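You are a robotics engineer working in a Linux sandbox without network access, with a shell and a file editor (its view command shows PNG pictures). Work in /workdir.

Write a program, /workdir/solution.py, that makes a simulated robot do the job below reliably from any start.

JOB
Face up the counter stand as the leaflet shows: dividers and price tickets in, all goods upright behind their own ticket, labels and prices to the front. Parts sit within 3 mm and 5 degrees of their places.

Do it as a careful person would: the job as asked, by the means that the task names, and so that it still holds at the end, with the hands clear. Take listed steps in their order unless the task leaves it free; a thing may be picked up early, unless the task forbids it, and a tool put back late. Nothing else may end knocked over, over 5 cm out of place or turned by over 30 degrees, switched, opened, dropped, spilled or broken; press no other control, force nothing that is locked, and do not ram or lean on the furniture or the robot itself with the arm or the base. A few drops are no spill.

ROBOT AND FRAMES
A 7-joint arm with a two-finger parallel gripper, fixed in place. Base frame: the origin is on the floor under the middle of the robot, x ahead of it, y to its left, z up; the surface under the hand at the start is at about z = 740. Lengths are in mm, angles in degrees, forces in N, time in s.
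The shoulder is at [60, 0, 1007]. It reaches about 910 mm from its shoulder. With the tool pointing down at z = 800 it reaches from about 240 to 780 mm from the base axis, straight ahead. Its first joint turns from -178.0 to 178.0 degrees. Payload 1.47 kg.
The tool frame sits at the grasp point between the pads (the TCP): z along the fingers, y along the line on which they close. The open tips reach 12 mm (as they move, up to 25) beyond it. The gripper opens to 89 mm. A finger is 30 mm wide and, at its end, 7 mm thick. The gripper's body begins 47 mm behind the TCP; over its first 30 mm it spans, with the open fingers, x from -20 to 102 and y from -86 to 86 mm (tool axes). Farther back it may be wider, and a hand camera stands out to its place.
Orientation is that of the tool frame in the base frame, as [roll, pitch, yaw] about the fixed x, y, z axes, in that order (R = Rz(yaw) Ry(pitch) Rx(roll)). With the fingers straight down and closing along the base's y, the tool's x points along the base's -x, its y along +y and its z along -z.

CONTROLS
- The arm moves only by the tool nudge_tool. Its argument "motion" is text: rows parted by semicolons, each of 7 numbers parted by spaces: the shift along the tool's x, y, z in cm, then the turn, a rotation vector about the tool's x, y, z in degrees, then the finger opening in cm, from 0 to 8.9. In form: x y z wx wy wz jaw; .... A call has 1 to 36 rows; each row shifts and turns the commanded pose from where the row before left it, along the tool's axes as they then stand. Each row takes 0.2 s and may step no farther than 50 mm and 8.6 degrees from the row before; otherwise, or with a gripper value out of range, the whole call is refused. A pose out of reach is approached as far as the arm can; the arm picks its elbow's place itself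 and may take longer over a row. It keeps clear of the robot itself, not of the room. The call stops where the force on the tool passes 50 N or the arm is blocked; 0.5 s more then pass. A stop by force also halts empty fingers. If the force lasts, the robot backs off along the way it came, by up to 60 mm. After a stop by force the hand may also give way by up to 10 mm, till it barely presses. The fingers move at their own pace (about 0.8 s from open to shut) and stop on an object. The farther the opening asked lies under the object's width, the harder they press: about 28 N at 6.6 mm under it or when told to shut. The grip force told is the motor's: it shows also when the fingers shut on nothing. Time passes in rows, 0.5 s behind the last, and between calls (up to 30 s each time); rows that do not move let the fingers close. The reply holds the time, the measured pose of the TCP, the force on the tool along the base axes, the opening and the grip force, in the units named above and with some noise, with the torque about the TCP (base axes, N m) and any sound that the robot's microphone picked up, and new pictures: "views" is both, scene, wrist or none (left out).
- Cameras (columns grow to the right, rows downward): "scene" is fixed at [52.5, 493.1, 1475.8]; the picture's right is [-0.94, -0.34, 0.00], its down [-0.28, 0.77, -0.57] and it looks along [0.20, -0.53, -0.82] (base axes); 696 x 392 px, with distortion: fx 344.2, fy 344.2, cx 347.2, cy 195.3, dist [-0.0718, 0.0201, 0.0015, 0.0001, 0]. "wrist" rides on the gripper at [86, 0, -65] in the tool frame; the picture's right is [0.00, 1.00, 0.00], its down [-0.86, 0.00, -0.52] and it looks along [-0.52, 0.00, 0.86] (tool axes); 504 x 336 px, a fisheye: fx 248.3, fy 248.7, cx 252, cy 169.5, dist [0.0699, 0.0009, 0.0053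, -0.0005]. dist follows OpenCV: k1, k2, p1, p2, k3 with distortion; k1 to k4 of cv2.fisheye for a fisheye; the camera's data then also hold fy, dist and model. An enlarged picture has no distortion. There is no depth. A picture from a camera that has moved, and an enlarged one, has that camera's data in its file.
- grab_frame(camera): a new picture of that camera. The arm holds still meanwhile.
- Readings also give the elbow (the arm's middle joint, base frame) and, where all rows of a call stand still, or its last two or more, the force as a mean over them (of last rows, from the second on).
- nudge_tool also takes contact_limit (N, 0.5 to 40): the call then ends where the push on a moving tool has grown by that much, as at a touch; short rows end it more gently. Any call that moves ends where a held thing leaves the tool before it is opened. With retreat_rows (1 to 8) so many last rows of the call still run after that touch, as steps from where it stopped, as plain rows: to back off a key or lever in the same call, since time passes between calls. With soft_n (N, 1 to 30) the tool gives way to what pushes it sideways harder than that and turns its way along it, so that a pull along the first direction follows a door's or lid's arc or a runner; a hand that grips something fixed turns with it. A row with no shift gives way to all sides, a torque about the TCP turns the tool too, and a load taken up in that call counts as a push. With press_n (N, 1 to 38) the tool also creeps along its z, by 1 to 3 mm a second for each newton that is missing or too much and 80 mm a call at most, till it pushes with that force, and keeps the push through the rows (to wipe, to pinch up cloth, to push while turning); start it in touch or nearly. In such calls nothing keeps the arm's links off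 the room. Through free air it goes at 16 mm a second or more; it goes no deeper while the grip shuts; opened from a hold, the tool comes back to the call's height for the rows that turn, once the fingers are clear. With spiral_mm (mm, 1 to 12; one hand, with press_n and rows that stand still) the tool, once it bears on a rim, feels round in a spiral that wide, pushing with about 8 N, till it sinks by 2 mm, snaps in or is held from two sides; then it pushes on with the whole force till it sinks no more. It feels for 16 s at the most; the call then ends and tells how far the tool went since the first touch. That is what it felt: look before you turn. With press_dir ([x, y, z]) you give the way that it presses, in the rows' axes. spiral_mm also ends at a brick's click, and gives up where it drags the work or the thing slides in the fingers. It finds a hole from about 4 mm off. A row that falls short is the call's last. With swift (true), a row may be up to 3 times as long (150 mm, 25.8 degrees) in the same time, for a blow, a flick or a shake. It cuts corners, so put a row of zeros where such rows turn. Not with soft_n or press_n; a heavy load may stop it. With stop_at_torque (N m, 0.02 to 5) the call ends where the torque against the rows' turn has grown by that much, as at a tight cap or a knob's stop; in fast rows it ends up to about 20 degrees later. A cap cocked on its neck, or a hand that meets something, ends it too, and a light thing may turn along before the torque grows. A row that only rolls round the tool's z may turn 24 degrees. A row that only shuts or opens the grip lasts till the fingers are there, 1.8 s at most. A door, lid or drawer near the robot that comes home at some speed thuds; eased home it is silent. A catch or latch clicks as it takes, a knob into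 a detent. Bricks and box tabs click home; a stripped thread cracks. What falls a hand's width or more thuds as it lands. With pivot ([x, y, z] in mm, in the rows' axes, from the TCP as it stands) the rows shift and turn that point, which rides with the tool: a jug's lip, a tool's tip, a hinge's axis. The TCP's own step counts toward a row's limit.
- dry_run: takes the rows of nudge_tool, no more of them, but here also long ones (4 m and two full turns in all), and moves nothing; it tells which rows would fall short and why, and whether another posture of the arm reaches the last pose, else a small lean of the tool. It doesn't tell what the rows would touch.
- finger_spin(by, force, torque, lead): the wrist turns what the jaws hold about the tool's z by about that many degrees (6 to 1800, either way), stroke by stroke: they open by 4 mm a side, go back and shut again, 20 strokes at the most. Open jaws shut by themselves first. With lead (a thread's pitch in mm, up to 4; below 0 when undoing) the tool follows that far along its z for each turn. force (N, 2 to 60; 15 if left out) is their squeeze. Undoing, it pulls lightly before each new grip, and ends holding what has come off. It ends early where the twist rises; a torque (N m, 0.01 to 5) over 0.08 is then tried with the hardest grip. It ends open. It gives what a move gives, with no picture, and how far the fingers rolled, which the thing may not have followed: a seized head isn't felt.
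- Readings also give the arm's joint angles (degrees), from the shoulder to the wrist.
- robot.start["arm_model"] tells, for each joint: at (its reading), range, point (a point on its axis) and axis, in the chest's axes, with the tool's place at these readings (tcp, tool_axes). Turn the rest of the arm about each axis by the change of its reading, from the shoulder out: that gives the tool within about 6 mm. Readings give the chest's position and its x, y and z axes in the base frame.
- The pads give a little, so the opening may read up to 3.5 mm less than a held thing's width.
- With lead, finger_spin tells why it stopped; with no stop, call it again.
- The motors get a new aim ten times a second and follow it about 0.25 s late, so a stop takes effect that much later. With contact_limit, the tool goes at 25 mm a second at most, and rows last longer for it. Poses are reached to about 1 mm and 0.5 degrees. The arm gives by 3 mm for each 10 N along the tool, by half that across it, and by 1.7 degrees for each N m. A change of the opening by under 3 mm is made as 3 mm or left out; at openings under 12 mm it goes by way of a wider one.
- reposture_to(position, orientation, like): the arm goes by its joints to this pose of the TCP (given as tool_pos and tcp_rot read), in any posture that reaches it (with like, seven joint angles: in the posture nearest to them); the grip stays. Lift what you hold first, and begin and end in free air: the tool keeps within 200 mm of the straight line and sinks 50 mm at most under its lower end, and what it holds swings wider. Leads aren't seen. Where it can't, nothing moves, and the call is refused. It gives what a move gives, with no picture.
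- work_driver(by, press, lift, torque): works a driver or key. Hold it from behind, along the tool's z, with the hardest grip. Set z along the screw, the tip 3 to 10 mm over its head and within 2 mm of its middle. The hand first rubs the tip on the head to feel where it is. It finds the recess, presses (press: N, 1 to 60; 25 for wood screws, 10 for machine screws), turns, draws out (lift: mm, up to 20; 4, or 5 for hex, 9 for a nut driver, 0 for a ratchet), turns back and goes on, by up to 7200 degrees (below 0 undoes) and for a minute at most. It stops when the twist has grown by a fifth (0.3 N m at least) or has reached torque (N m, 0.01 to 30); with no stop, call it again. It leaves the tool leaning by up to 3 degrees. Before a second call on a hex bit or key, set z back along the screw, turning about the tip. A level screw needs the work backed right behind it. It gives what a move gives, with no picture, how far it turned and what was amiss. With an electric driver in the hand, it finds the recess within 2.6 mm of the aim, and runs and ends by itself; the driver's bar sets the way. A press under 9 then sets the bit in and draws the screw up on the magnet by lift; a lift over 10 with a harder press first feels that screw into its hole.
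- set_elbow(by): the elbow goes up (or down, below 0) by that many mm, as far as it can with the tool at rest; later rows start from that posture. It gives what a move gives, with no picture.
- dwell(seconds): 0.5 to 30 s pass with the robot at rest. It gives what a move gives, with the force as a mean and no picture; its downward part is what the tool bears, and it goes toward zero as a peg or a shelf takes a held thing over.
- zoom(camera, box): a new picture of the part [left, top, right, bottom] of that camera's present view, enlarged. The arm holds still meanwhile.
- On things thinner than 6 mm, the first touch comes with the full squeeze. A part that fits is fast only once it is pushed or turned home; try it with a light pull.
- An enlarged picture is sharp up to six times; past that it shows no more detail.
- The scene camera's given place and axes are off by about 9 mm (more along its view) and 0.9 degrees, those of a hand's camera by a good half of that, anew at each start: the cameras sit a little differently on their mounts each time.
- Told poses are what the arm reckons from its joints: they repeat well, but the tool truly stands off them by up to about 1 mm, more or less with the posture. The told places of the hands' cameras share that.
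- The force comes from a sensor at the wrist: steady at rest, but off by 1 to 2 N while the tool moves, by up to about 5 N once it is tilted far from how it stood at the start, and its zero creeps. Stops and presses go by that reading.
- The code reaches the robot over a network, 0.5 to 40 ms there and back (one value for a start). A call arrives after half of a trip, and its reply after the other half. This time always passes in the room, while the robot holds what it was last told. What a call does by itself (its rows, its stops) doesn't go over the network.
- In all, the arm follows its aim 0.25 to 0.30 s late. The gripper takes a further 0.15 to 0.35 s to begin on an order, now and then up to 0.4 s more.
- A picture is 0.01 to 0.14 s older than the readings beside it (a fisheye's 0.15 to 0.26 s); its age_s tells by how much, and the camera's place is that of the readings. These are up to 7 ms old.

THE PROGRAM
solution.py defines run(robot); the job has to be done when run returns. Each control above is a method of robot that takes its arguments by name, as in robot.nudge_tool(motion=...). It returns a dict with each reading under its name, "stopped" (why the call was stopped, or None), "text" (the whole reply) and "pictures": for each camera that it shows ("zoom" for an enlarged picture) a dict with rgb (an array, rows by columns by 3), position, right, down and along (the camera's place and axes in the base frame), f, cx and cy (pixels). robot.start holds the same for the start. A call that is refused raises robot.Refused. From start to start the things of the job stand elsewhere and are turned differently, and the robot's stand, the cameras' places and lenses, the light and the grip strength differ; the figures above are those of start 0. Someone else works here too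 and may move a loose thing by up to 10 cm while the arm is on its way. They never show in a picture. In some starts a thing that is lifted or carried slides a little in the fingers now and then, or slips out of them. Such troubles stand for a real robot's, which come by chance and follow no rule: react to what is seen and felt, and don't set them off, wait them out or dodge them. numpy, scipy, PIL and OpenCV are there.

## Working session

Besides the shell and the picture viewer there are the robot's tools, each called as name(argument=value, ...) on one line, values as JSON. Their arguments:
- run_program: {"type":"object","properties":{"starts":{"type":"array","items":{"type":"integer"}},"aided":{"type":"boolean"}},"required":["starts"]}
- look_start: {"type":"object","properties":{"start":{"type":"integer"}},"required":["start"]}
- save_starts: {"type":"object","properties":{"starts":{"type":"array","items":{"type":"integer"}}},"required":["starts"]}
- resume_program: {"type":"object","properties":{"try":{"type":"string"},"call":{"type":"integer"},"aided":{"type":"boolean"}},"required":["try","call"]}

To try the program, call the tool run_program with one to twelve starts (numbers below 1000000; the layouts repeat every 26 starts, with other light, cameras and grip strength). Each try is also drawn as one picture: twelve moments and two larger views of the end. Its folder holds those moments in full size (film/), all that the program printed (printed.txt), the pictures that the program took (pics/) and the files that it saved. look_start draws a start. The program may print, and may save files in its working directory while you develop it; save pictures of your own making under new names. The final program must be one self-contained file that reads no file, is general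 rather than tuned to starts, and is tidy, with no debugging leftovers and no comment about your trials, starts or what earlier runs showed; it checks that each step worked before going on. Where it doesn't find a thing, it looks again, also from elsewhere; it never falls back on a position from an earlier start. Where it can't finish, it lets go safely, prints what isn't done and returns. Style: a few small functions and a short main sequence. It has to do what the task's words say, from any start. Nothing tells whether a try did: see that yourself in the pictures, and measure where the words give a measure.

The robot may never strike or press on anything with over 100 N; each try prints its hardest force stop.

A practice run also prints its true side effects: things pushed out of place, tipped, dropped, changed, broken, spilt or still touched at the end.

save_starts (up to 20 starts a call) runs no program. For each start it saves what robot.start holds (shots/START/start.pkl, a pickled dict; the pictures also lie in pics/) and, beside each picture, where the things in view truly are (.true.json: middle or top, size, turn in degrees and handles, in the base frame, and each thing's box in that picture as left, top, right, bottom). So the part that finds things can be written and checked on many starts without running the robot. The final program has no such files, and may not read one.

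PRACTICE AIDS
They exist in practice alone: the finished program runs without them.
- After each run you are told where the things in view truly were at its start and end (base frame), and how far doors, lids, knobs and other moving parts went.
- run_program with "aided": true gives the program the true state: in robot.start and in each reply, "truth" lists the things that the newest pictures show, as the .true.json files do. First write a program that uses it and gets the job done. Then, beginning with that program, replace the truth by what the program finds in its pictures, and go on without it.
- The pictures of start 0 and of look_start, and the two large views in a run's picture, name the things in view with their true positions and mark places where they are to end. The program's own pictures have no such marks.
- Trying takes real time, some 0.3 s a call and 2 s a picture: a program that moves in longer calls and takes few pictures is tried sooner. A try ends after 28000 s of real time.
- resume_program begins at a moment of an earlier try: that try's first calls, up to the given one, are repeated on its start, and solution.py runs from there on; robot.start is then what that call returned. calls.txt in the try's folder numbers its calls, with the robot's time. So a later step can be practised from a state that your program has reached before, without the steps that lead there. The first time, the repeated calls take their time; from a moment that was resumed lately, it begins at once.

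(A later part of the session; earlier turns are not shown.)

```bash
cd /workdir/dev; cat src/d_kinds.py src/e_find.py
```

```text
# ---------------------------------------------------------------- the things of the job
# Each stands on its origin with z up. Goods and the stand have their front toward -y; plates are thin along x.
# A way in is a list of poses, relative to the place, each with how far short of it a touch may end the move.

TABLE = 740.0
RACK = 21  # The racks hide the plates up to this height.
WHITE = np.log([235.0, 235, 235])


def chroma(colour):
    """A log colour without its brightness."""
    return colour - colour.mean(-1, keepdims=True)


Grip = collections.namedtuple("Grip", "pose width cost")


def grip_at(tip, camera_side, lean, width, cost):
    """The grip that has the finger tips at this point when they are shut on this width."""
    return Grip(hand_pose(tip, camera_side, lean) @ frame(-tip_reach(width) * Z), width, cost)


class Stand:
    name, colour, middle = "stand", np.log([40.0, 115, 75]), 55 * Z
    rests, turns, marks = [frame()], [0], grid((-60, 60), [40], [30])
    solids = [box((-140, 140), (-80, 80), (0, 12)), box((-140, 140), (-80, -77.5), (0, 15.2)),
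              box((-140, 140), (-68, -64), (0, 23)), box((-140, 140), (76, 80), (0, 124.5)),
              *[slab((side * 136.3, side * 139.7), [(-64, 0), (-64, 30), (16, 86), (76, 86), (76, 0)])
                for side in (1, -1)],
              *[box((x - 31.2, x + 31.2), (6.3, 76), (0, 54)) for x in (-102, -34, 34, 102)]]
    faces = np.c_[grid(range(-130, 131, 10), [75.9], (62, 75, 88)), np.tile(-Y, (81, 1))]
    grips = [grip_at((x, y, z), side, lean, 3.4, 0) for x in (-138, 138) for y, z in ((40, 66), (-25, 36))
             for side, lean in ((-90, 0), (-90, 20), (90, 0), (90, -20))]

    def __init__(self):
        green = WHITE - self.colour
        self.header = mirrored(np.r_[edge((0, 75.8, 93.3), (134, 75.8, 93.3), -Z, green),
                                     edge((0, 75.8, 122.8), (134, 75.8, 122.8), Z, green),
                                     edge((135.9, 75.8, 95), (135.9, 75.8, 121), X, green),
                                     edge((0, 80, 125), (138, 80, 125), Z - Y, LIGHTER)])
        self.wall = box((-140.1, 140.1), (75.9, 80.1), (0, 125))
        rows = [edge((0, -67.8, 23.15), (134, -67.8, 23.15), Y + Z, LIGHTER),
                edge((0, -63.8, 23.15), (134, -63.8, 23.15), Z - Y, LIGHTER),
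                edge((0, -80.5, 15.7), (138, -80.5, 15.7), Y + Z, ANY)]
        for x, side in ((2.4, 1), (65.6, -1), (70.4, 1)):
            rows += [edge((x, 9, 54.65), (x, 72, 54.65), side * X + Z, LIGHTER),
                     edge((x, 6, 16), (x, 6, 50), side * X, LIGHTER)]
        for x in (34, 102):
            rows += [edge((x - 26, 6, 56.6), (x + 26, 6, 56.6), Y + Z, ANY),
                     edge((x - 24, -71.7, 14), (x + 24, -71.7, 14), Y + Z, LIGHTER),
                     edge((x - 24, -76.05, 14), (x + 24, -76.05, 14), Z - Y, LIGHTER)]
            rows += [edge((x + 26.5 * side, -75.3, 14), (x + 26.5 * side, -72.5, 14), Z + side * X, LIGHTER)
                     for side in (1, -1)]
        for x, side in ((140.05, -1), (136.4, 1)):
            rows += [edge((x, 20, 86.4), (x, 72, 86.4), side * X + Z, LIGHTER),
                     edge((x, -60, 33.7), (x, 12, 83.55), side * X + Z, LIGHTER)]
        self.rows = mirrored(np.concatenate(rows))

    def edges(self, eye, printed):
        return np.r_[self.rows, self.header if eye[1] < 60 else outline(self.wall, eye, ANY, False)]

    def pattern(self, rest):
        """Points in the thing, points just beside them outside of it, and which of the first are coloured."""
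        header = grid(np.linspace(-128, 128, 9), [75.8], (100, 116))
        ends = grid((-128, 128), [75.8], (100, 108, 116))
        return (np.r_[header, ends], np.r_[header + (header - (0, 75.8, 108)) * (0, 0, 2.5), ends * (1.15, 1, 1)],
                np.ones(24, bool))


class Part:
    """What dividers, tickets and goods share."""

    def pattern(self, rest):
        """Points in the thing, points just beside them outside of it, and which of the first are coloured."""
        up = rest[2, :3]
        solids = self.outlined[:1] if up[2] > 0.9 else self.outlined
        rims = [outline(solid, 3000 * up + self.middle + (9, 7, 5), ANY, False) for solid in solids]
        rims = [rows[(rows[:, 6:9] @ up > -0.1) & (np.abs(rows[:, 3:6] @ up) < 0.8)] for rows in rims]
        rims = [rows[::len(rows) // 16 + 1] for rows in rims]
        rows = np.concatenate(rims)
        outward = unit(rows[:, 6:9] - np.outer(rows[:, 6:9] @ up, up))
        inner = rows[:, :3] - min(5, self.width / 2) * outward - up
        return inner, rows[:, :3] + self.margin * outward, np.arange(len(rows)) < len(rims[0])


class Plate(Part):
    """A divider, or a ticket with a white price field on its +x face."""
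    rests, margin, marks = [frame(5 * Z)], 13, grid([0], (-20, 20), [28])

    def __init__(self, name, colour, width, corners, tips, way_in, price=None):
        self.name, self.colour, self.width, self.price = name, np.log(colour), width, price
        self.solids = self.outlined = [slab((-width / 2, width / 2), corners)]
        self.middle = self.solids[0].hull.points.mean(0)
        self.way_in = way_in
        self.turns = (0, 180) if price else (0,)
        face = grid([width / 2], range(-24, 25, 2), np.arange(17, 37, 1.5))
        self.faces = np.concatenate([np.c_[face, np.tile(X, (len(face), 1))] * (s, s, 1, s, s, 1) for s in (1, -1)])
        self.grips = [grip_at((0, y, z + abs(lean) / 4), side, lean, width, abs(lean) / 10)
                      for side, (y, z) in zip((90, -90), tips) for lean in range(-40, 41, 10)]

    def paint(self, points):
        half, low, high = self.price
        field = (points[:, 0] > 0) & (np.abs(points[:, 1]) < half) & (points[:, 2] > low) & (points[:, 2] < high)
        return np.where(field[:, None], 0.7 * WHITE + 0.3 * self.colour, self.colour)

    def edges(self, eye, printed):
        rows = [outline(self.solids[0], eye, -chroma(self.colour))]
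        if printed and unit(eye - self.middle)[0] > 0.2:
            half, low, high = self.price
            corners = np.array([(self.width / 2, y, z) for y, z in ((-half, low), (-half, high), (half, high), (half, low))])
            rows += [edge(a, b, np.cross(b - a, X), self.colour - WHITE) for a, b in zip(corners, np.roll(corners, 1, 0))]
        return np.concatenate(rows)


class Good(Part):
    """A jar or a bottle: a coloured cap, a coloured label with a white field in front and a white label behind."""
    turns, margin = range(0, 360, 3), 6
    way_in = [(frame(18 * Z), 0), (frame(-2.5 * Z), 8)]

    def __init__(self, name, colour, filling, body, cap, labels, name_span):
        """Labels are given as bottom, top and half of the angle that they span."""
        self.name, self.colour, self.filling = name, np.log(colour), np.log(filling)
        self.labels, self.name_span = labels, name_span
        self.radius, (cap_radius, height) = body[0][0], cap[-1]
        self.width, self.middle, self.marks = 2 * self.radius, height / 2 * Z, np.outer((0.4, 0.9), height * Z)
        self.solids, self.outlined = ([lathe(cap, step), lathe(body, step)] for step in (20, 5))
        self.rests = [frame(3 * Z), frame((self.radius + 3) * Z) @ turn(Y, 90)]
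        angle, z = grid(range(0, 360, 3), np.arange(labels[0][0] + 1, labels[0][1] - 1, 1.5)).T
        self.faces = np.c_[(self.radius + 0.3) * toward(angle) + np.outer(z, Z), toward(angle)]
        self.grips = [grip_at((height - depth) * Z, side, lean, 2 * cap_radius, abs(lean) / 10 + 6 - depth / 5)
                      for depth in (29, 22, 15) for side in range(0, 360, 15) for lean in (-32, -22, -11, 0, 11, 22, 32)]
        self.grips += [grip_at(0.42 * height * Z - 5 * toward(side), side, lean, self.width, 5)
                       for side in range(0, 360, 10) for lean in (40, 50)]

    def paint(self, points):
        angle, z = wrap(heading(points.T) + 90), points[:, 2]
        label, field, back = self.labels
        low, high = field[:2]
        writing = [(label, 0), (field, 1), ((low + 3.8, high - 3.7, 43), 0.65), ((high + 4.1, high + 9.4, 33), 0.4),
                   ((low - 8.5, low - 2.2, self.name_span), 0.45), ((low - 15.6, low - 11.4, 18), 0.25)]
        patches = [(0, patch, white * WHITE + (1 - white) * self.colour) for patch, white in writing]
        patches += [(180, back, WHITE), (180, (back[0] + 3, back[0] + 16, 28), WHITE - 0.6),
                    (180, (back[1] - 9, back[1] - 4, 28), WHITE - 0.4)]
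        colours = np.tile(self.filling, (len(points), 1))
        for middle, (bottom, top, half), colour in patches:
            colours[(np.abs(wrap(angle - middle)) < half) & (z > bottom) & (z < top)] = colour
        return colours

    def edges(self, eye, printed):
        body = outline(self.outlined[1], eye, ANY, False)
        cap = outline(self.outlined[0], eye, ANY if printed else -chroma(self.colour), False)
        rows = [cap, body[np.abs(body[:, 5]) > 0.5]]
        changes = (-chroma(self.colour), self.colour - WHITE, DARKER)
        for (low, high, half), middle, change in zip(self.labels, (-90, -90, 90), changes) if printed else ():
            angles = middle + np.arange(8 - half, half - 7, 5)
            border = [np.c_[self.radius * toward(angles) + z * Z, toward(angles + 90),
                            np.tile(np.r_[side * Z, unit(change)], (len(angles), 1))]
                      for z, side in ((low, -1), (high, 1))]
            for side in (1, -1):
                foot = self.radius * toward(middle + side * half)
                border.append(edge(foot + (low + 3) * Z, foot + (high - 3) * Z,
                                   toward(middle + side * (half + 90)), change))
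            border = np.concatenate(border)
            rows.append(border[(unit(border[:, :2]) * unit(eye[:2] - border[:, :2])).sum(1) > 0.25])
        return np.concatenate(rows)


def bottle(name, colour, filling):
    return Good(name + " bottle", colour, filling, [(23.1, 0), (23.1, 99), (12, 123)], [(14.9, 130.5), (14.9, 149.2)],
                [(34.3, 90.8, 72.6), (52.4, 76.2, 58.8), (39.2, 80.2, 39.5)], 51)


def jar(name, colour, name_span):
    return Good(name + " jar", colour, (190, 190, 190), [(25.1, 0), (25.1, 81)], [(25.6, 86.5), (25.6, 101.3)],
                [(20.3, 75.9, 72), (38.4, 62.1, 58.3), (26, 66, 40)], name_span)


def ticket(name, colour):
    return Plate(name + " ticket", colour, 3, grid((-26, 26), (0, 38)), [(0, 20.5)] * 2,
                 [(frame(18 * Z), 0), (frame(-0.5 * Z), 5.5)], price=(15.7, 11.3, 26))


TEAL, ORANGE, BLUE, RED = (45, 115, 130), (215, 145, 50), (70, 110, 210), (195, 70, 60)
STAND = Stand()
DIVIDER = Plate("divider", (110, 152, 129), 4, [(-69, 0), (69, 0), (69, 85), (10, 85), (-69, 30)], [(14, 50), (24, 56)],
                [(frame((0, 69 + y, z)) @ turn(X, 3) @ frame(-69 * Y), short)
                 for y, z, short in ((-3, 58, 0), (1.5, 8, 22))])
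TICKETS = [ticket("soy sauce", TEAL), ticket("vinegar", ORANGE), ticket("sugar", BLUE), ticket("salt", RED)]
GOODS = [bottle("soy sauce", TEAL, (55, 55, 55)), bottle("vinegar", ORANGE, (115, 85, 55)),
         jar("sugar", BLUE, 42), jar("salt", RED, 30)]

# What goes where on the stand, ranked by the leaflet's steps. In each row the low jars go in before the bottles.
Place = dataclasses.make_dataclass("Place", ["name", "kind", "pose", "rank"], eq=False)
LANES = (-102, -34, 34, 102)
PLACES = ([Place(f"divider {k + 1}", DIVIDER, flat(x, 6, 12, 0), 2) for k, x in enumerate((-68, 0, 68))]
          + [Place(kind.name, kind, flat(x, -73.9, 6, -90), 3) for kind, x in zip(TICKETS, LANES)]
          + [Place(f"{row} {kind.name}", kind, flat(x, y, z, 0), step + 0.5 * ("bottle" in kind.name))
             for step, row, y, z in ((4, "back", 41, 57), (5, "front", -29, 12)) for kind, x in zip(GOODS, LANES)])
# ---------------------------------------------------------------- finding and measuring

FOUND = 0.06  # The least merit of a find.
SEEN = 0.5  # The least share of a thing's edges that a picture has to bear out.


class Thing:
    """A thing of the job and what is known of it."""

    def __init__(self, kind, pose):
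        self.kind, self.pose = kind, pose
        self.faced = False
        self.held = False
        self.disturbed = False
        self.place = None
        self.taken_from = None
        self.views = []

    @property
    def upright(self):
        return self.pose[2, 2] > 0.8

    @property
    def middle(self):
        return put(self.pose, self.kind.middle)

    @property
    def body(self):
        return self.pose, self.kind.solids

    def corners(self, margin):
        """The corners of a box round the thing."""
        points = np.concatenate([solid.hull.points for solid in self.kind.solids])
        return put(self.pose, grid(*zip(points.min(0) - margin, points.max(0) + margin)))


def in_sight(view, points, thing, pose, others):
    """Which of these points of a thing the picture shows."""
    points = put(pose, points)
    return (view.inside(view.pixels(points), 5) & ~hidden(points, view.eye, [(pose, thing.kind.solids)], -0.3)
            & ~hidden(points, view.eye, others, 0.5)
            & ~hidden(points, view.eye, [(view.tool, fingers(view.gap) + HAND_BODY[:1])], 0 if thing.held else 4))


def edges_in_sight(thing, others, view, pose):
    edges = thing.kind.edges(put(inverse(pose), view.eye), thing.faced)
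    if isinstance(thing.kind, Plate) and thing.upright:
        edges = edges[put(pose, edges[:, :3])[:, 2] > TABLE + RACK]
        alike = [body for body in others if body[1] is thing.kind.solids]
        edges[hidden(3 * put(pose, edges[:, :3]) - 2 * view.eye, view.eye, alike, 0), 9:] = ANY
    return edges[in_sight(view, edges[:, :3], thing, pose, others)]


def faces_in_sight(thing, view, others):
    faces = thing.kind.faces
    ray = unit(put(inverse(thing.pose), view.eye) - faces[:, :3])
    facing = (ray * faces[:, 3:]).sum(1) > np.maximum(0.45 * np.linalg.norm(ray[:, :2], axis=1), 0.15)
    return faces[facing & in_sight(view, faces[:, :3], thing, thing.pose, others), :3]


def read_print(thing, view, others):
    """Turn the thing about its axis so that its labels or its price lie as in the picture, if that is clear.

    A thing that has been put in its place is taken to face the right way unless the picture speaks against it."""
    points, turns = faces_in_sight(thing, view, others), np.array(thing.kind.turns)
    if len(turns) < 2 or len(points) < 120:
        return
    columns = np.unique(points[:, :2].round(1), axis=0, return_inverse=True)[1].ravel()

    def contrasts(colours):
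        """Shade and gloss change round a thing, so brightness counts only within each upright line."""
        light = colours.mean(1)
        light -= (np.bincount(columns, light) / np.bincount(columns))[columns]
        values = np.r_[light, 0.75 * chroma(colours - colours.mean(0)).ravel()]
        return values / np.sqrt(values @ values + 0.05 ** 2 * len(light))

    blurred = cv2.GaussianBlur(view.log, (0, 0), 0.7 * view.px_per_mm(thing.middle))
    seen = contrasts(sample(blurred, view.pixels(put(thing.pose, points))))
    scores = np.array([seen @ contrasts(thing.kind.paint(put(turn(Z, -angle), points))) for angle in turns])
    best, behind = turns[scores.argmax()], scores.max() - scores
    as_placed = thing.place and behind[0] < 0.05
    clear = (behind >= np.clip((np.abs(wrap(turns - best)) - 15) / 250, 0, 0.08)).all()
    if scores.max() > 0.25 and (as_placed or clear):
        thing.pose, thing.faced = thing.pose @ turn(Z, 0 if as_placed else best), True


def best_pose(edges_in, pose, views, axes, spread):
    """The pose, within a spread along and about these axes, at which a model's edges are seen, and their support.

    Edges close by are taken unless those farther off bear it out clearly better."""
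    start = inverse(axes) @ pose
    near, far = (align(edges_in, views, lambda step: [axes @ small(step) @ start] * len(views), spread, reach)
                 for reach in (0, max(1.3 * max(spread[:3]), spread[4])))
    step, support = far if far[1] > near[1] + 0.05 else near
    return axes @ small(step) @ start, support


def fit(thing, views, others, axes, spread):
    """Move the thing to where its edges are. Returns their support."""
    thing.pose, support = best_pose(functools.partial(edges_in_sight, thing, others), thing.pose, views, axes, spread)
    return support


def slide(thing, view, others, axes):
    """Let a held thing slide down, and swing about the y of these axes, as far as the picture suggests.

    Long slides and wide swings are unlikely, except that a divider's nose sinks as it slides."""
    edges = edges_in_sight(thing, others, view, thing.pose)
    if not len(edges):
        return
    drops, swings = grid(np.arange(-1, 22, 0.5), np.arange(-9, 9.1, 0.5)).T
    poses = np.array([axes @ small([0, 0, -drop, 0, swing, 0]) @ inverse(axes) @ thing.pose
                      for drop, swing in zip(drops, swings)])
    nose_down = (thing.kind is DIVIDER) & (swings * (thing.pose[:3, 0] @ axes[:3, 1]) > 0)
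    odd_swing = np.maximum(np.abs(swings) - np.abs(drops) * np.where(nose_down, 0.5, 0.15), 0)
    doubt = 0.01 * np.clip(drops, 0, 2) + 0.004 * (drops + np.abs(swings)) + 0.03 * odd_swing
    offsets, strength, shifts = probe(view, edges, thing.pose, poses, 24, 161)
    thing.pose = poses[np.argmax(np.average(merits(offsets, strength, shifts), 0, shifts.std(1)) - doubt)]


def measure_resting(thing, views, others, reach):
    """Measure a thing that rests within `reach` mm of where it is thought to be. Returns the support."""
    axes = flat(*thing.middle, heading(thing.pose[:3, 0 if thing.upright else 2]))
    rolls = 0.01 if thing.upright or not thing.faced else 6
    turns = 0.01 if isinstance(thing.kind, Good) and thing.upright and not thing.faced else min(reach + 2, 8)
    height = 0.3 if thing.place or isinstance(thing.kind, Plate) else reach / 3
    spread = np.array((reach, reach, height, rolls, 0.01, turns))
    if thing.place and isinstance(thing.kind, Plate):
        spread = np.array((1, 1, reach, reach / 2, 1.5, 0.7))
    askew = copy.copy(thing)
    support = fit(thing, views, others, axes, spread)
    if thing.disturbed:
        tips = (0, 0, 1.5, 1.2, 0.6, 0) if thing.upright else (0, 0, 2, 0, 2, 0)
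        for _ in range(2):
            freer = fit(askew, views, others, axes, np.maximum(spread, reach * np.array(tips)))
        if freer > support + 0.1:
            thing.pose, support = askew.pose, freer
    return support


def colour_map(view, kind, white, bodies):
    """For each pixel its colour and how much it stands out as the kind's; NaN on the bodies and the fingers."""
    wanted, shown = chroma(kind.colour), chroma(view.log - white)
    along = shown @ unit(wanted)
    aside = np.linalg.norm(shown - along[..., None] * unit(wanted), axis=2) / (0.3 * np.abs(along) + 0.03)
    like = np.clip(2.5 * along / np.linalg.norm(wanted) - 0.5, 0, 1) / (1 + aside ** 4) * view.standing_out
    if isinstance(kind, Plate):
        like = ndimage.maximum_filter(like, 2 * round(view.f[0] / 250) + 1)
    mask = np.pad(np.zeros(view.size[::-1] - 2, np.uint8), 1, constant_values=1)
    for pose, solids in [(view.tool, fingers(view.gap))] + bodies:
        for solid in solids:
            pixels = view.pixels(put(pose, solid.skin(20)))
            if view.inside(pixels).any():
                cv2.fillConvexPoly(mask, cv2.convexHull(np.clip(pixels, -4000, 4000).astype(np.int32)), 1)
    return np.where(cv2.dilate(mask, None)[..., None], np.nan, np.dstack([view.log, like])).astype(np.float32)


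def known_mean(values, doubt):
    """The mean over the first and last axes of the values that are known, drawn toward zero where few are."""
    return np.nansum(values, (0, -1)) / (np.isfinite(values).sum((0, -1)) + doubt * values.shape[-1])


def likeness(maps, spots, inner, outer, coloured):
    """How well the pictures show a pattern, coloured within and different without, at each spot."""
    within, differs = np.full((2, len(maps), len(spots), len(inner)), np.nan)
    for k, (view, image) in enumerate(maps):
        near = view.inside(view.pixels(spots + inner.mean(0)), -40)
        inside, outside = (sample(image, view.pixels(spots[near, None] + points)) for points in (inner, outer))
        contrast = np.minimum(np.linalg.norm((inside - outside)[..., :3], axis=2) / 0.4, 1)
        within[k, near] = inside[..., 3]
        differs[k, near] = np.where(coloured, 1 - outside[..., 3] * (1 - 0.7 * contrast), contrast)
    return known_mean(within[..., coloured], 0.4) * known_mean(differs, 0.05) ** 2


def guesses(kind, maps):
    """Poses at which the pictures show the kind's colour in the kind's shape, with a score, the best first."""
    area = grid(np.arange(-300, 950, 4), np.arange(-900, 900, 4), [TABLE])
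    area = area[np.hypot(area[:, 0] - 60, area[:, 1]) < 880]
    scores, poses = [], []
    for rest in kind.rests:
        inner, outer, coloured = kind.pattern(rest)
        inner, outer = put(rest, inner), put(rest, outer)
        key = inner[coloured].mean(0)
        shown = known_mean(np.array([sample(image, view.pixels(area + key[2] * Z))[:, 3:] for view, image in maps]), 0.4)
        order = np.argsort(-shown)[:4000]
        spots = area[order[shown[order] > 0.2]]
        for yaw in [0] if isinstance(kind, Good) and rest[2, 2] > 0.9 else range(0, 360, 4):
            turned = turn(Z, yaw) @ frame(-key * (1, 1, 0))
            scores.append(likeness(maps, spots, put(turned, inner), put(turned, outer), coloured))
            poses.append(np.tile(turned @ rest, (len(spots), 1, 1)))
            poses[-1][:, :3, 3] += spots
    scores, poses = np.concatenate(scores), np.concatenate(poses)
    marks = put_each(poses, kind.marks)
    while len(scores) and scores.max() > 0.08:
        best = scores.argmax()
        yield scores[best], poses[best]
        scores[np.linalg.norm(marks - marks[best], axis=2).max(1) < 20] = 0


def find(kind, views, white, known, reach=8):
    """The things of a kind that the pictures seem to show besides the known things, with a merit, the best first."""
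    alike = [thing.body for thing in known if unit(chroma(thing.kind.colour)) @ unit(chroma(kind.colour)) > 0.9]
    bodies = [thing.body for thing in known]
    maps = [(view, colour_map(view, kind, white, alike)) for view in views]
    found = []
    for score, pose in itertools.islice(guesses(kind, maps), 7):
        thing = Thing(kind, pose)
        merit = score ** 2 * measure_resting(thing, views, bodies, reach) * (1 if thing.upright else 0.65)
        if merit > FOUND and clearance(put(thing.pose, kind.marks)[None], bodies)[0] > 5:
            found.append((merit, thing))
    return best_first(found)


def best_first(found):
    return sorted(found, key=lambda pair: -pair[0])
```

```bash
cd /workdir/dev; cat src/f_move.py src/g_survey.py
```

```text
# ---------------------------------------------------------------- moving among the things

CLUTTER = 150.0  # Things that are no part of the job are taken to be no higher than this above the counter.


def raised(pose, height):
    return frame(height * Z) @ pose


class Counter:
    """What is known of the things on the counter, and safe moves among them."""

    def __init__(self, robot):
        self.arm = Arm(robot)
        self.things = []
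        self.stand = Thing(STAND, frame(TABLE * Z))
        self.home = self.stand.pose
        self.white = np.zeros(3)
        self.in_hand = None
        self.spots = []
        self.column = frame(self.arm.kinematics.shoulder * (1, 1, 0)), [lathe([(112, TABLE), (112, 1130)])]
        self.setbacks = 0
        self.chance = np.random.default_rng(0)

    @property
    def held(self):
        return next((thing for thing in self.things if thing.held), None)

    @property
    def ceiling(self):
        """The height above the counter over which the way is free, also when something has been moved."""
        return max([CLUTTER] + [thing.corners(0)[:, 2].max() - TABLE for thing in self.things if thing.place])

    def whims(self, count):
        """Random costs that grow with the setbacks, so that a new try differs from those that failed."""
        return 1.5 * np.clip(self.setbacks - 1, 0, 4) * self.chance.random(count)

    def distance(self, place):
        return np.linalg.norm((put(self.stand.pose, place.pose[:3, 3]) - self.arm.kinematics.shoulder)[:2])

    def of_kind(self, kind):
        return [thing for thing in self.things if thing.kind is kind]

    def set_stand(self, pose):
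        """Take the stand, with all that is in it, to be at this pose."""
        for thing in self.things:
            if thing.place and not thing.held:
                thing.pose = pose @ inverse(self.stand.pose) @ thing.pose
        self.stand.pose = pose

    def bodies(self, *apart_from):
        return [thing.body for thing in self.things if thing not in apart_from and not thing.held]

    def load(self):
        """Points on the hand and on what it holds, in the tool's axes."""
        carried = [put(self.in_hand, solid.skin(10)) for solid in self.held.kind.solids] if self.held else []
        return np.concatenate([hand_points(self.arm.gap)] + carried)

    def room(self, tools, points, floor, *apart_from):
        """For each pose of the tool, the least distance of its points from the things, the robot and a floor."""
        points, bodies = put_each(np.asarray(tools), points), self.bodies(*apart_from) + [self.column]
        return np.minimum(clearance(points, bodies), points[..., 2].min(1) - TABLE - floor)

    def hover(self, tool, least, floor=20):
        """The pose at least so far above this one at which the hand and its load are well clear."""
        poses = [raised(tool, height) for height in np.arange(least, 260, 10)]
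        room = self.room(poses, self.load(), floor)
        return poses[np.minimum(room, 15).argmax()]

    def stations(self, joints):
        """Postures above this one, and drawn in toward the robot, that have everything over the clutter."""
        kinematics = self.arm.kinematics
        pose = kinematics.forward(joints[None])[0][0]
        rise = max(0, TABLE + self.ceiling + 25 - put(pose, self.load())[:, 2].min())
        inward = -toward(heading(pose[:3, 3] - kinematics.shoulder))
        shifts = [(rise + up) * Z + back * inward for back in (0, 50, 110) for up in (0, 50, 100)]
        postures, usable = kinematics.solve([frame(shift) @ pose for shift in shifts], joints)
        return sorted(zip(np.linalg.norm(shifts, axis=1)[usable], map(tuple, postures[usable])))

    def leg_room(self, start, end, floor):
        path = np.linspace(start, end, 3 + int(np.abs(np.subtract(end, start)) @ (4, 4, 2, 3, 2, 2, 1) / 10))
        kinematics = self.arm.kinematics
        return min(*self.room(kinematics.forward(path)[0], self.load()[::2], floor), *kinematics.elbow_room(path))

    def route(self, goal):
        """Postures that lead up, over everything and down to a posture."""
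        start = self.arm.joints
        ends = [[(length, via) for length, via in self.stations(end)
                 if self.leg_room(end, via, 0) > min(6, self.leg_room(end, end, 0) - 2)] for end in (start, goal)]
        pairs = sorted(itertools.product(*ends), key=lambda pair: pair[0][0] + pair[1][0])
        for needed in (14, 5):
            for (_, first), (_, second) in pairs:
                if self.leg_room(first, second, self.ceiling - 14) > needed:
                    return np.array([first, second, goal])
        raise Trouble("no clear way")

    def travel(self, goal):
        """Take the tool to a pose in free air."""
        arm = self.arm
        distance, angle = apart(arm.pose, goal)
        joints, usable = arm.kinematics.solve(goal, arm.joints)
        if (distance < 120 and angle < 25 and usable[0] and strain(joints)[0] < strain(arm.joints[None])[0] + 1
                and self.leg_room(arm.joints, joints[0], 0) > min(6, self.leg_room(arm.joints, arm.joints, 0) - 2)):
            arm.glide(goal, stride=12 if self.held else 25)
            return arm.check()
        joints, usable = arm.kinematics.solve(goal)
        if not usable[0]:
            raise Trouble("a pose is out of reach")
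        route = self.route(joints[0])
        if self.held:
            arm.glide(arm.kinematics.forward(route[:1])[0][0], stride=10)
            arm.check()
        for posture, following in itertools.pairwise(route[bool(self.held):]):
            if min(np.abs(posture - arm.joints).max(), np.abs(posture - following).max()) > 0.5:
                arm.swing(posture)
        arm.swing(route[-1])
        arm.send([])

    def go_and_look(self, target, side, distance, lean=0, subject=None):
        """Take the camera to where it sees a point from about this side, and the subject hidden the least."""
        options = grid(range(-180, 180, 15), (-35, -20, -8, 5, 18, 30), (0, 50))
        poses = np.array([look_pose(target, side + way, tilt, distance + more) for way, tilt, more in options])
        joints, usable = self.arm.kinematics.solve(poses)
        cost = np.abs(options - (0, lean, 0)) @ (1 / 20, 1 / 15, 1 / 30) + strain(joints) + self.whims(len(poses))
        cost[~usable | (self.room(poses, self.load()[::3], CLUTTER - 10) < 25)] = np.inf
        if not np.isfinite(cost).any():
            raise Trouble("no place to look from")
        best = np.argsort(cost)[:min(25, np.isfinite(cost).sum())]
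        if subject:
            points = put(subject.pose, subject.kind.faces[::17, :3])
            cost[best] += [6 * hidden(points, put(pose, CAMERA[:3, 3]), self.bodies(subject), 2).mean()
                           for pose in poses[best]]
        self.travel(poses[best[cost[best].argmin()]])
# ---------------------------------------------------------------- the first look round

def white_of(views):
    """The colour that white has in these pictures."""
    pixels = np.concatenate([view.log.reshape(-1, 3) for view in views])
    least = pixels.min(1)
    return chroma(np.median(pixels[least >= np.percentile(least, 98)], 0))


def sweep(counter, bearings):
    """Pictures of the counter from high up, at these bearings from the robot."""
    views = []
    for bearing in bearings:
        spot = counter.arm.kinematics.shoulder * (1, 1, 0) + 340 * toward(bearing) + (TABLE + 330) * Z
        counter.travel(hand_pose(spot, bearing, -47))
        views.append(counter.arm.snap())
    return views


def look_round(counter, middle, radius, sides, distance=340):
    """Pictures of a patch of the counter from several sides; side 0 is the one away from the robot."""
    views = []
    for side in sides:
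        counter.go_and_look(middle, heading(middle - counter.arm.kinematics.shoulder) + side, distance, 5)
        views.append(counter.arm.snap(middle + radius * toward(np.arange(0, 360, 30))))
    return views


def calibrate(counter):
    """Learn how the camera sits on the hand by looking at the stand from all round. Returns the pictures."""
    arm, stand = counter.arm, counter.stand
    views, seen = [], []
    for side, lean in ((180, -20), (75, 0), (25, 12), (-25, -20), (-75, 0)):
        counter.go_and_look(stand.middle, heading(-stand.pose[:3, 1]) + side, 290, lean)
        views.append(arm.snap(stand.corners(5)))
        alone = Thing(STAND, stand.pose)
        if fit(alone, views[-1:], [], stand.pose, (24, 24, 10, 1, 1, 4)) < SEEN:
            raise Trouble("the stand is not where it was seen")
        seen.append(alone.pose)

    def poses_for(state):
        return [view.camera @ inverse(view.camera @ small(state[6:])) @ stand.pose @ small(state[:6]) for view in views]

    def misfit(state):
        steps = [step_between(a, b) * (1, 1, 0.5, 2, 2, 2) for a, b in zip(seen, poses_for(state))]
        return np.r_[np.ravel(steps), state * (0, 0, 0.5, 9, 9, 0, 0.05, 0.05, 0.05, 0.3, 0.3, 0.3)]

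    rough = optimize.least_squares(misfit, np.zeros(12), loss="soft_l1").x
    fine, support = align(functools.partial(edges_in_sight, stand, []), views,
                          lambda state: poses_for(rough + state), (5, 5, 1, 0.1, 0.1, 1, 5, 5, 5, 1, 1, 1), 2)
    if support < 0.75:
        raise Trouble("the pictures of the stand do not agree")
    stand.pose = stand.pose @ small((rough + fine)[:6])
    arm.mount = arm.mount @ small((rough + fine)[6:])
    return views


def find_stand(counter, views, check):
    """Set the stand where the pictures best show it and a check bears it out. Returns what the check returns."""
    last = counter.stand.pose
    for _, seen in best_first(pair for view in views for pair in find(STAND, [view], counter.white, [], 18))[:5]:
        counter.set_stand(flat(*seen.pose[:2, 3], last[2, 3], heading(seen.pose[:3, 0])))
        with contextlib.suppress(Trouble):
            return check(counter)
    counter.set_stand(last)
    raise Lost(counter.stand)


def add_things(counter, kinds, views):
    """Add as many things of these kinds as the job takes, as far as the pictures show them."""
    for kind in kinds:
        for _ in range(sum(place.kind is kind for place in PLACES)):
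            counter.things += [thing for _, thing in find(kind, views, counter.white, counter.things)[:1]]


def survey(counter):
    """Find the stand, learn the camera's place, and find all that is to go in. Returns the things."""
    counter.arm.raise_elbow()
    wide = sweep(counter, (-15, 18, 51, 84))
    counter.white = white_of(wide)
    counter.things = [counter.stand]
    near = find_stand(counter, wide, calibrate)
    counter.home = counter.stand.pose
    for view in wide + near:
        view.camera = view.told @ counter.arm.mount
    front = put(counter.stand.pose, (0, -70, 30))
    close = look_round(counter, front, 190, (-140, 140, 0))
    add_things(counter, GOODS[::-1] + [DIVIDER], wide + close)
    add_things(counter, TICKETS, near + close)
    return counter.things
```

```bash
cd /workdir/dev; cat src/h_hand.py
```

```text
# ---------------------------------------------------------------- close looks

def measure(counter, thing, view, reach):
    """Measure a resting thing in a new picture, along with the last ones if it has not moved. Tells if it is there."""
    before, others = thing.pose, counter.bodies(thing)
    if measure_resting(thing, [view], others, reach) < SEEN:
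        thing.pose = before
        return False
    earlier = [old for old in thing.views if old is not view and apart(before, thing.pose)[0] < 4]
    thing.views = earlier[-1:] + [view]
    if len(thing.views) > 1:
        measure_resting(thing, thing.views, others, 3)
    return True


def measure_stand(counter, view, reach=8):
    """Measure the stand in a picture, by its own edges and by those of the things that have been seen in it."""
    stand, carried = counter.stand, [counter.held.body] if counter.held else []
    edges = edges_in_sight(stand, counter.bodies(stand) + carried, view, stand.pose)
    rows = [edges[clearance(put(stand.pose, edges[:, None, :3]), counter.bodies(stand)) > 1.2]]
    for thing in counter.things:
        if thing.place and thing.views:
            edges = edges_in_sight(thing, counter.bodies(thing) + carried, view, thing.pose)
            rows.append(moved(inverse(stand.pose) @ thing.pose, edges[::3 if isinstance(thing.kind, Good) else 1]))
    edges, spread = np.concatenate(rows), (reach, reach, 0.01, 0.01, 0.01, reach / 3)
    pose, support = best_pose(lambda *_: edges, stand.pose, [view], stand.pose, spread)
    if support < SEEN - 0.1:
        raise Lost(stand)
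    counter.set_stand(pose)


def measure_held(counter, view, lifted):
    """Measure how the held thing sits in the fingers. Once it is lifted, it may have slid down."""
    thing, tool, others = counter.held, counter.arm.pose, counter.bodies()
    axes = flat(*put(tool, (tip_reach(view.gap) - 9) * Z), heading(tool[:3, 1]) - 90)
    thing.pose = tool @ counter.in_hand
    if lifted:
        slide(thing, view, others, axes)
    along, down = (0.5, 1) if lifted else (2, 0.3)
    fit(thing, [view], others, axes, (along, 1, down, 1, 0.5, 4 if isinstance(thing.kind, Good) else 0.5))
    counter.in_hand = inverse(tool) @ thing.pose


def sides_to_look_from(counter, thing):
    if thing.place:
        front = heading(-counter.stand.pose[:3, 1])
        return front + np.array((60, -60, 35, -35) if thing.kind is DIVIDER else (0, 25, -25, 0))
    if isinstance(thing.kind, Plate):
        return heading(thing.pose[:3, 0]) + np.array((20, 170, -40, 140) if thing.kind.price else (50, -130, 130, -50))
    return heading(thing.middle - counter.arm.kinematics.shoulder) + np.array((0, 150, -100, 70))


def inspect(counter, thing):
    """Look closely at a thing till its place and the way that it faces are known."""
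    thing.faced, thing.views, misses = False, [], 0
    for side in sides_to_look_from(counter, thing):
        counter.go_and_look(thing.middle, side, 230, 15, thing)
        if thing.place:
            measure_stand(counter, counter.arm.snap(counter.stand.corners(0)))
        view = counter.arm.snap(thing.corners(15))
        if measure(counter, thing, view, 8):
            read_print(thing, view, counter.bodies(thing))
            if len(thing.kind.turns) == 1 or thing.faced and measure(counter, thing, view, 2):
                return
        elif (misses := misses + 1) == 2:
            break
    raise Lost(thing)


# ---------------------------------------------------------------- choosing a grip

Move = collections.namedtuple("Move", "grip width place goal")
SLACK = 12  # The fingers open so much wider than what they take or leave.
OVER_STAND = 120  # A thing is kept above this height till the stand has been seen below it.


def awkwardness(counter, thing, poses, grips, height=70):
    """The cost of coming down from a height on the thing, at each pose with its grip; infinite where it cannot be."""
    kinematics = counter.arm.kinematics
    tools, widths = poses @ np.array([grip.pose for grip in grips]), np.array([grip.width for grip in grips])
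    costs = np.where(tools[:, 2, 2] < -0.55, 0.0, np.inf)
    if np.isfinite(costs).any():
        above, clear = kinematics.solve(raised(tools[costs == 0], height))
        joints, usable = kinematics.solve(tools[costs == 0], above)
        costs[costs == 0] = np.where(usable & clear, np.maximum(strain(joints), strain(above)), np.inf)
    known = spatial.ConvexHull(np.concatenate([other.corners(25)[:, :2] for other in counter.things]
                                              + [[kinematics.shoulder[:2]]])).equations
    for width in set(widths[np.isfinite(costs)]):
        some, points = np.isfinite(costs) & (widths == width), hand_points(round(width + SLACK))
        room = np.min([counter.room(raised(tools[some], up), points, 5, thing) for up in (0, 20, 45)], 0)
        points = put_each(tools[some], points[::5])
        astray = np.minimum((points[..., :2] @ known[:, :2].T + known[:, 2]).max(2), TABLE + CLUTTER - points[..., 2])
        costs[some] += np.where(room > 1.5, np.maximum(8 - room, 0) / 1.5 + np.maximum(astray.max(1), 0) / 6, np.inf)
    return costs


def plan(counter, thing, place):
    """The easiest move of a thing to its place, or else to a free spot from which it can be moved there."""
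    grips = thing.kind.grips
    taking = awkwardness(counter, thing, thing.pose, grips) + [grip.cost for grip in grips] + counter.whims(len(grips))
    leaving = awkwardness(counter, thing, counter.stand.pose @ place.pose, grips, OVER_STAND + 40 - place.pose[2, 3])
    if not np.isfinite(leaving).any() and counter.distance(place) > 720:
        raise TooFar("the place is out of reach")
    best = np.argmin(taking + leaving)
    if np.isfinite(taking + leaving)[best] and (thing.upright or not counter.spots):
        return Move(grips[best].pose, grips[best].width, place, None)
    spots = counter.spots + [thing.pose[:3, 3]] * bool(thing.upright and not thing.place)
    free = [spot for spot in spots if clearance(np.array([[spot + 30 * Z]]), counter.bodies(thing))[0] > 35]
    options = [(k, flat(*spot, yaw)) for k in np.argsort(taking)[:6] if np.isfinite(taking[k])
               for spot in free for yaw in range(0, 360, 20)] if isinstance(thing.kind, Good) else []
    if options:
        costs = awkwardness(counter, thing, np.array([goal for _, goal in options]), [grips[k] for k, _ in options])
        costs += [taking[k] for k, _ in options]
        for index in np.argsort(costs)[:min(12, np.isfinite(costs).sum())]:
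            k, goal = options[index]
            if np.isfinite(awkwardness(counter, thing, goal, grips) + leaving).any():
                return Move(grips[k].pose, grips[k].width, None, goal)
    raise Trouble(f"no grip takes the {thing.kind.name} to its place")


# ---------------------------------------------------------------- taking and leaving

def lower(arm, tool, limit):
    """Go over a pose and down to it, the last bit slowly. Returns how far above it a touch stopped the tool."""
    height = arm.pose[2, 3] - tool[2, 3]
    if height < 8 or arm.glide(raised(tool, height), raised(tool, 6), stride=5, contact_limit=limit):
        arm.glide(tool, stride=1.5, contact_limit=limit)
    return arm.pose[2, 3] - tool[2, 3] if arm.reading["stopped"] else 0.0


def touch_down(arm, depth):
    """Unless something has been touched already, go on down slowly, so far at the most. Tells if there is a touch."""
    return arm.reading["stopped"] or not arm.glide(raised(arm.pose, -depth), stride=1.5, contact_limit=5)


def rise(counter):
    """Go straight up till the hand and its load are clear."""
    clear = counter.hover(counter.arm.pose, 0)
    if apart(clear, counter.arm.pose)[0] > 1:
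        counter.arm.glide(clear, stride=12)


def take(counter, thing, move):
    arm = counter.arm
    arm.set_jaw(move.width + SLACK)
    counter.travel(counter.hover(thing.pose @ move.grip, 35))
    if not measure(counter, thing, arm.snap(thing.corners(12)), 5):
        raise Trouble(f"the {thing.kind.name} is not seen under the hand")
    if lower(arm, thing.pose @ move.grip, 5) > 1:
        raise Trouble(f"the fingers met something at the {thing.kind.name}")
    arm.set_jaw(0)
    if isinstance(thing.kind, Good) and thing.upright and not thing.place:
        counter.spots.append(thing.pose[:3, 3])
    off_centre = step_between(arm.pose, thing.pose @ move.grip) * (1, 0, 1, 0, 1, 0)
    counter.in_hand = small(off_centre) @ inverse(move.grip)
    thing.held, thing.views, thing.taken_from = True, [], (thing.pose, thing.place)
    thing.place = None
    check_hold(counter, lifted=False)
    at_first = counter.in_hand
    if arm.glide(raised(arm.pose, 25), stride=5):
        rise(counter)
    check_hold(counter)
    if apart(at_first, counter.in_hand)[0] > 10:
        put_back(counter)
        raise Trouble(f"the {thing.kind.name} slid too far in the fingers")


def feel_hold(counter):
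    """Make sure that the fingers do not shut on nothing."""
    arm, thing = counter.arm, counter.held
    if arm.reading["stopped"]:
        arm.set_jaw(0)
    thing.pose = arm.pose @ counter.in_hand
    if arm.reading["finger_gap"] < 1.5:
        thing.held, thing.disturbed = False, True
        if apart(thing.pose, thing.taken_from[0])[0] > 80:
            raise Lost(thing)
        thing.pose, thing.place = thing.taken_from
        raise Trouble(f"the {thing.kind.name} slipped out")


def check_hold(counter, extra=(), lifted=True):
    """Measure the held thing in a picture that also shows some more points, and return the picture."""
    feel_hold(counter)
    view = counter.arm.snap(np.concatenate([counter.held.corners(10), *extra]))
    measure_held(counter, view, lifted)
    return view


def leave(counter, move):
    """Set the held thing down at the move's place or goal, looking before each leg of the way in."""
    arm, thing = counter.arm, counter.held

    def goal():
        return counter.stand.pose @ move.place.pose if move.place else move.goal

    def tool(offset):
        return goal() @ offset @ inverse(counter.in_hand)

    counter.travel(counter.hover(tool(thing.kind.way_in[0][0]), 0, OVER_STAND if move.place else 20))
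    for offset, short in thing.kind.way_in:
        view = check_hold(counter, [put(goal(), grid((-70, 70), (-70, 70), [0]))])
        if move.place:
            measure_stand(counter, view, 5)
        if lower(arm, tool(offset), 7) > short:
            raise Trouble(f"the {thing.kind.name} met something on its way in")
    if isinstance(thing.kind, Good) and not touch_down(arm, 15):
        raise Trouble(f"the {thing.kind.name} found nothing to stand on")
    let_go(counter, goal(), move.place)


def let_go(counter, pose, place):
    thing = counter.held
    counter.arm.set_jaw(counter.arm.gap + SLACK - 2)
    thing.pose, thing.held, thing.place = pose, False, place
    rise(counter)


def put_back(counter):
    """Set the held thing down where it was taken from."""
    check_hold(counter)
    pose, place = counter.held.taken_from
    pose = counter.stand.pose @ place.pose if place else pose
    tool = pose @ inverse(counter.in_hand)
    if np.linalg.norm((tool - counter.arm.pose)[:2, 3]) > 15:
        counter.travel(counter.hover(tool, 30))
    lower(counter.arm, raised(tool, -2.5), 7)
    touch_down(counter.arm, 30)
    counter.held.disturbed = True
    let_go(counter, pose, place)
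```

```bash
cd /workdir/dev; cat src/i_job.py
```

```text
# ---------------------------------------------------------------- the job

def look_at_stand(counter):
    stand = counter.stand
    counter.go_and_look(stand.middle, heading(-stand.pose[:3, 1]), 300)
    measure_stand(counter, counter.arm.snap(stand.corners(20)), 15)


def search_stand(counter):
    """Find the stand again after it has been moved."""
    if counter.held and isinstance(counter.held.kind, Good) and not counter.held.taken_from[1]:
        put_back(counter)
    for thing in counter.things:
        if thing.place and isinstance(thing.kind, Good):
            thing.views = []
    with contextlib.suppress(Lost):
        return look_at_stand(counter)
    with contextlib.suppress(Lost):
        return find_stand(counter, look_round(counter, counter.stand.middle, 230, (180, 130, -130)), look_at_stand)
    return find_stand(counter, sweep(counter, (-30, 0, 30, 60, 95)), look_at_stand)


def draw_stand_in(counter):
    """Slide the stand by a side wall to where it was first seen, turned a little toward the robot."""
    arm, stand, home = counter.arm, counter.stand, counter.home
    away = wrap(heading(home[:3, 1]) - heading(home[:3, 3] - arm.kinematics.shoulder))
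    goal = home @ turn(Z, -np.clip(away, -26, 26))
    costs = awkwardness(counter, stand, stand.pose, STAND.grips) + awkwardness(counter, stand, goal, STAND.grips)
    if np.isinf(costs.min()) or max(apart(stand.pose, goal)) < 4:
        raise Trouble("the stand cannot be brought nearer")
    grip = STAND.grips[costs.argmin()]
    arm.set_jaw(grip.width + SLACK)
    counter.travel(counter.hover(stand.pose @ grip.pose, 70))
    measure_stand(counter, arm.snap(stand.corners(0)))
    if lower(arm, stand.pose @ grip.pose, 5) > 1:
        raise Trouble("the fingers met something at the stand")
    arm.set_jaw(0)
    arm.glide(goal @ grip.pose, stride=4, contact_limit=15)
    arm.set_jaw(grip.width + SLACK)
    slid = arm.pose @ inverse(grip.pose)
    counter.set_stand(flat(*slid[:2, 3], home[2, 3], heading(slid[:3, 0])))
    rise(counter)
    look_at_stand(counter)


def wider_looks(counter, near):
    """Sets of pictures: from round a point, then from round the stand, then of the whole counter."""
    yield look_round(counter, near * (1, 1, 0) + (TABLE + 30) * Z, 190, (0, 130, -130))
    yield look_round(counter, put(counter.stand.pose, (0, -120, 30)), 230, (60, 180, -60))
    yield sweep(counter, (-30, 0, 30, 60, 95))


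def search(counter, kind, near):
    """Find a thing that has been moved, dropped or overlooked. What seems to be one is checked from close by."""
    counter.arm.set_jaw(OPEN)
    wrong = []
    for views in wider_looks(counter, near):
        found = best_first(pair for some in [views] + [[view] for view in views]
                           for pair in find(kind, some, counter.white, counter.things))
        new = (thing for _, thing in found if all(np.linalg.norm(thing.middle - spot) > 15 for spot in wrong))
        for thing in itertools.islice(new, 4):
            wrong.append(thing.middle)
            thing.disturbed = True
            with contextlib.suppress(Trouble):
                inspect(counter, thing)
                counter.things.append(thing)
                return
    raise Missing(f"no {kind.name} was found")


def sits(counter, thing, place, leeway=1.0):
    """Whether a thing is in a place. It cannot sit too low, so that is put down to the measuring."""
    middle = frame(thing.kind.middle)
    x, y, z, *turned = step_between(counter.stand.pose @ place.pose @ middle, thing.pose @ middle)
    return np.linalg.norm((x, y, max(z, 0))) < 2.1 * leeway and np.linalg.norm(turned) < 3.5 * leeway


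def choose(counter, place):
    """The thing for a place: the one that is there, else the nearest, and an upright one before one that lies."""
    goal = put(counter.stand.pose, place.pose[:3, 3])
    if not any(thing.place in (None, place) for thing in counter.of_kind(place.kind)):
        search(counter, place.kind, goal)
    return min((thing for thing in counter.of_kind(place.kind) if thing.place in (None, place)),
               key=lambda thing: (thing.place is None, np.linalg.norm(thing.middle - goal) > 40,
                                  np.linalg.norm(thing.middle - goal) / 100 + 4 * (not thing.upright) + counter.whims(1)[0]))


def recover(counter, trouble):
    """Get the hand clear, and look for what has gone missing."""
    lost = getattr(trouble, "thing", None)
    counter.setbacks += trouble is not None
    if counter.held:
        feel_hold(counter)
    rise(counter)
    if isinstance(trouble, TooFar):
        draw_stand_in(counter)
    elif lost is counter.stand:
        search_stand(counter)
    elif lost in counter.things:
        counter.things.remove(lost)
        search(counter, lost.kind, lost.middle)


def fill(counter, place):
    """Bring a thing of the right kind to a place and see that it sits there. Tells whether it does."""
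    trouble, move, misses, counter.setbacks = None, None, 0, 0
    for _ in range(14):
        try:
            recover(counter, trouble)
            trouble = None
            if counter.held and (move is None or misses > 3):
                put_back(counter)
            if not counter.held:
                thing = choose(counter, place)
                inspect(counter, thing)
                if sits(counter, thing, place):
                    thing.place = place
                    return True
                move, misses = plan(counter, thing, place), 0
                take(counter, thing, move)
            leave(counter, move)
        except Trouble as new:
            print(f"{place.name}: {new}")
            trouble, misses = new, misses + 1
            if isinstance(new, Missing):
                break
    return False


def look_over(counter):
    """Look at the whole stand from two sides. Returns the places in which a thing is seen to sit."""
    stand, views = counter.stand, []
    counter.arm.set_jaw(OPEN)
    for side in (20, -20):
        counter.go_and_look(stand.middle, heading(-stand.pose[:3, 1]) + side, 290)
        views.append(counter.arm.snap(np.r_[stand.corners(0), raised(stand.pose, 200)[None, :3, 3]]))
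        measure_stand(counter, views[-1])
    placed = [thing for thing in counter.things if thing.place]
    return [thing.place for thing in placed if measure_resting(thing, views, counter.bodies(thing), 3) > SEEN - 0.1
            and sits(counter, thing, thing.place, 1.25)]


def attempt(step, counter):
    """Run a step till it goes through, recovering from each trouble. Returns what it returns, or else None."""
    trouble, counter.setbacks = None, 0
    for _ in range(5):
        try:
            recover(counter, trouble)
            return step(counter)
        except Trouble as new:
            print(new)
            trouble = new


def run(robot):
    counter, undone = Counter(robot), PLACES
    for _ in range(3 if attempt(survey, counter) else 0):
        for place in sorted(undone, key=lambda place: (place.rank, -counter.distance(place))):
            fill(counter, place)
        if counter.held:
            attempt(put_back, counter)
        seen = attempt(look_over, counter) or []
        undone = [place for place in PLACES if place not in seen]
        if not undone:
            break
    print("Not done: " + ", ".join(place.name for place in undone) if undone else "The stand is faced up.")
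```

```bash
cd /workdir/dev; cat mk.sh ed.py sm.py vw.py t_mv.py; cat xu.py xr.py; ls ../runs | tail -20
```

```text
cd /workdir; cat dev/src/*.py dev/rec.py dev/spy.py dev/evf.py dev/xr.py dev/${1:-x9}.py > solution.py; python -m pyflakes solution.py 2>/dev/null | head; python -c "import ast;ast.parse(open('solution.py').read())"; date
def sub(p,a,b):
    p='/workdir/dev/'+p; s=open(p).read(); assert a in s,(p,a); open(p,'w').write(s.replace(a,b))
def between(p,a,b,new):
    p='/workdir/dev/'+p; s=open(p).read(); i=s.index(a); j=s.index(b,i) if b else len(s); open(p,'w').write(s[:i]+new+s[j:])
# summary of a run's logs
import sys,glob,re
for f in sorted(glob.glob(f'/workdir/runs/{int(sys.argv[1]):03d}_*/log.txt')):
    print('==',f.split('/')[-2]); L=open(f).read().split('\n'); end=next((i for i,l in enumerate(L) if 'LOOK_OVER' in l),None)
    for l in L:
        if re.search(r'!!|STOP|SOUND|SEARCH|PUT_BACK|LOOK_OVER|SITS.*False|held False|EVAL',l): print(re.sub(r'; the commanded.*|the held thing ','',re.sub(r' +',' ',l))[:140])
# python vw.py run start p1 p2 ... : pictures with the fitted edges
from dl import *
KN={k.name:k for k in [STAND,DIVIDER]+TICKETS+GOODS}
def things_of(p):
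    out={}
    for name,pose,held,faced in p.get('fits',[]):
        th=Thing(KN[name],pose); th.held,th.faced=held,faced; out[name]=th
    return list(out.values())
def overlay(L,i,k=1.25):
    p=L[i]; v=View(p,L[0].get('mount',np.eye(4)),round(p['gap'])); T=things_of(p); im=draw(v,np.zeros((0,3)),k=k)
    for th in T:
        E=edges_in_sight(th,[o.body for o in T if o is not th],v,th.pose)
        for u in v.pixels(put(th.pose,E[:,:3])): cv2.circle(im,tuple(int(round(((c+.5)*k-.5)*16)) for c in u),12,(0,0,255) if th.kind is STAND else (255,0,255),-1,cv2.LINE_AA,4)
    return im
if __name__=='__main__':
    L=load(int(sys.argv[1]),sys.argv[2]); I=list(map(int,sys.argv[3:])); n=len(I)
    mont([overlay(L,i,1.25 if n<7 else 0.95) for i in I],min(n,3) if n<7 else 4,'/workdir/dev/a.png',1,I)
# python t_mv.py "[(run,start,p),...]": replays `measure` and draws found / missed edges
from t_yaw import *
ims=[]; lab=[]; cache={}
for run,start,i in eval(sys.argv[1]):
    if (run,start) not in cache: cache.clear(); cache[run,start]=load(run,start)
    L=cache[run,start]
    k=[s['name'] for s in L[i]['calls']].index('measure'); c,name,(th,view,reach),kw=restore(L,i,k)
    others=c.bodies(th); sup=measure_resting(th,[view],others,reach); t=truth_of(th,L[i]['truth'])
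    print(start,i,th.kind.name,round(sup,2),(centre(th)-t['centre'])@turn(Z,t['yaw'])[:3,:3],np.degrees(np.arccos(th.pose[2,2])).round(1),t['tilt'])
    E=edges_in_sight(th,others,view,th.pose); off,s,sh=probe(view,E,th.pose,np.array([th.pose]),0.8); miss,w=peaks(off,s); ok=(w>.25)&(abs(miss)<off[:,-1]*.5)
    im=draw(view,put(th.pose,E[ok,:3]),(255,0,255),k=3); draw(view,put(th.pose,E[~ok,:3]),(0,0,255),im,k=3)
    uv=view.pixels(th.corners(0)).clip(0,view.size)*3; m=((uv.min(0)+uv.max(0))/2); h=np.ptp(uv,axis=0).max()/2
    im=cv2.warpAffine(im,np.array([[1,0,h-m[0]],[0,1,h-m[1]]])*(300/h),(600,600),flags=cv2.INTER_CUBIC); ims.append(im); lab.append(f'{start}/{i} {sup:.2f}')
mont(ims,min(len(ims),3),'a.png',1,lab)
_run=run
def run(robot):
    robot=Rec(robot); _R[0]=robot
    try:
        _run(robot)
        if robot.tr: print(_eval(robot.tr)); say(_eval(robot.tr))
    except Exception: print(traceback.format_exc()[-700:])
    robot.save()
# restores the state of a logged moment (development only)
KN={k.name:k for k in [STAND,DIVIDER]+TICKETS+GOODS}
def restore(robot,path,i,start):
    L=pickle.load(open(path,'rb')); s=L[i]['calls'][-1]
    if 'pictures' not in robot.start or 'wrist' not in robot.start['pictures']: robot.start['pictures']=robot.grab_frame(camera='wrist')['pictures']
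    c=Counter(robot); c.arm.mount=L[0]['mount']; c.in_hand=s['in_hand']
    c.arm.kinematics=Kinematics(L[0].get('start') or pickle.load(open(f'/workdir/shots/{start}/start.pkl','rb'))); c.white=L[0].get('white',c.white)
    c.spots=list(s.get('spots',[])); robot.log[0].update({k:L[0][k] for k in ('mount','white','start') if k in L[0]})
    for name,pose,faced,held,pl,_ in s['things']:
        t=Thing(KN[name],pose); t.faced,t.held,t.place=faced,held,PLACES[pl] if pl is not None else None; c.things.append(t)
    c.stand=c.things[0]; c.home=c.stand.pose
    for t,x in zip(c.things,s['things']): t.views=[c.arm.wide]*bool(x[5] and t.place)
    if c.held: c.arm.jaw=0; c.held.taken_from=s.get('taken_from')
    return c
031_start112
032_start52
032_start53
032_start55
032_start60
032_start61
032_start62
034_start60
035_start2
036_start69
036_start73
036_start86
036_start87
038_start2
039_start2
039_start73
039_start78
039_start98
040_start2
041_start2
```

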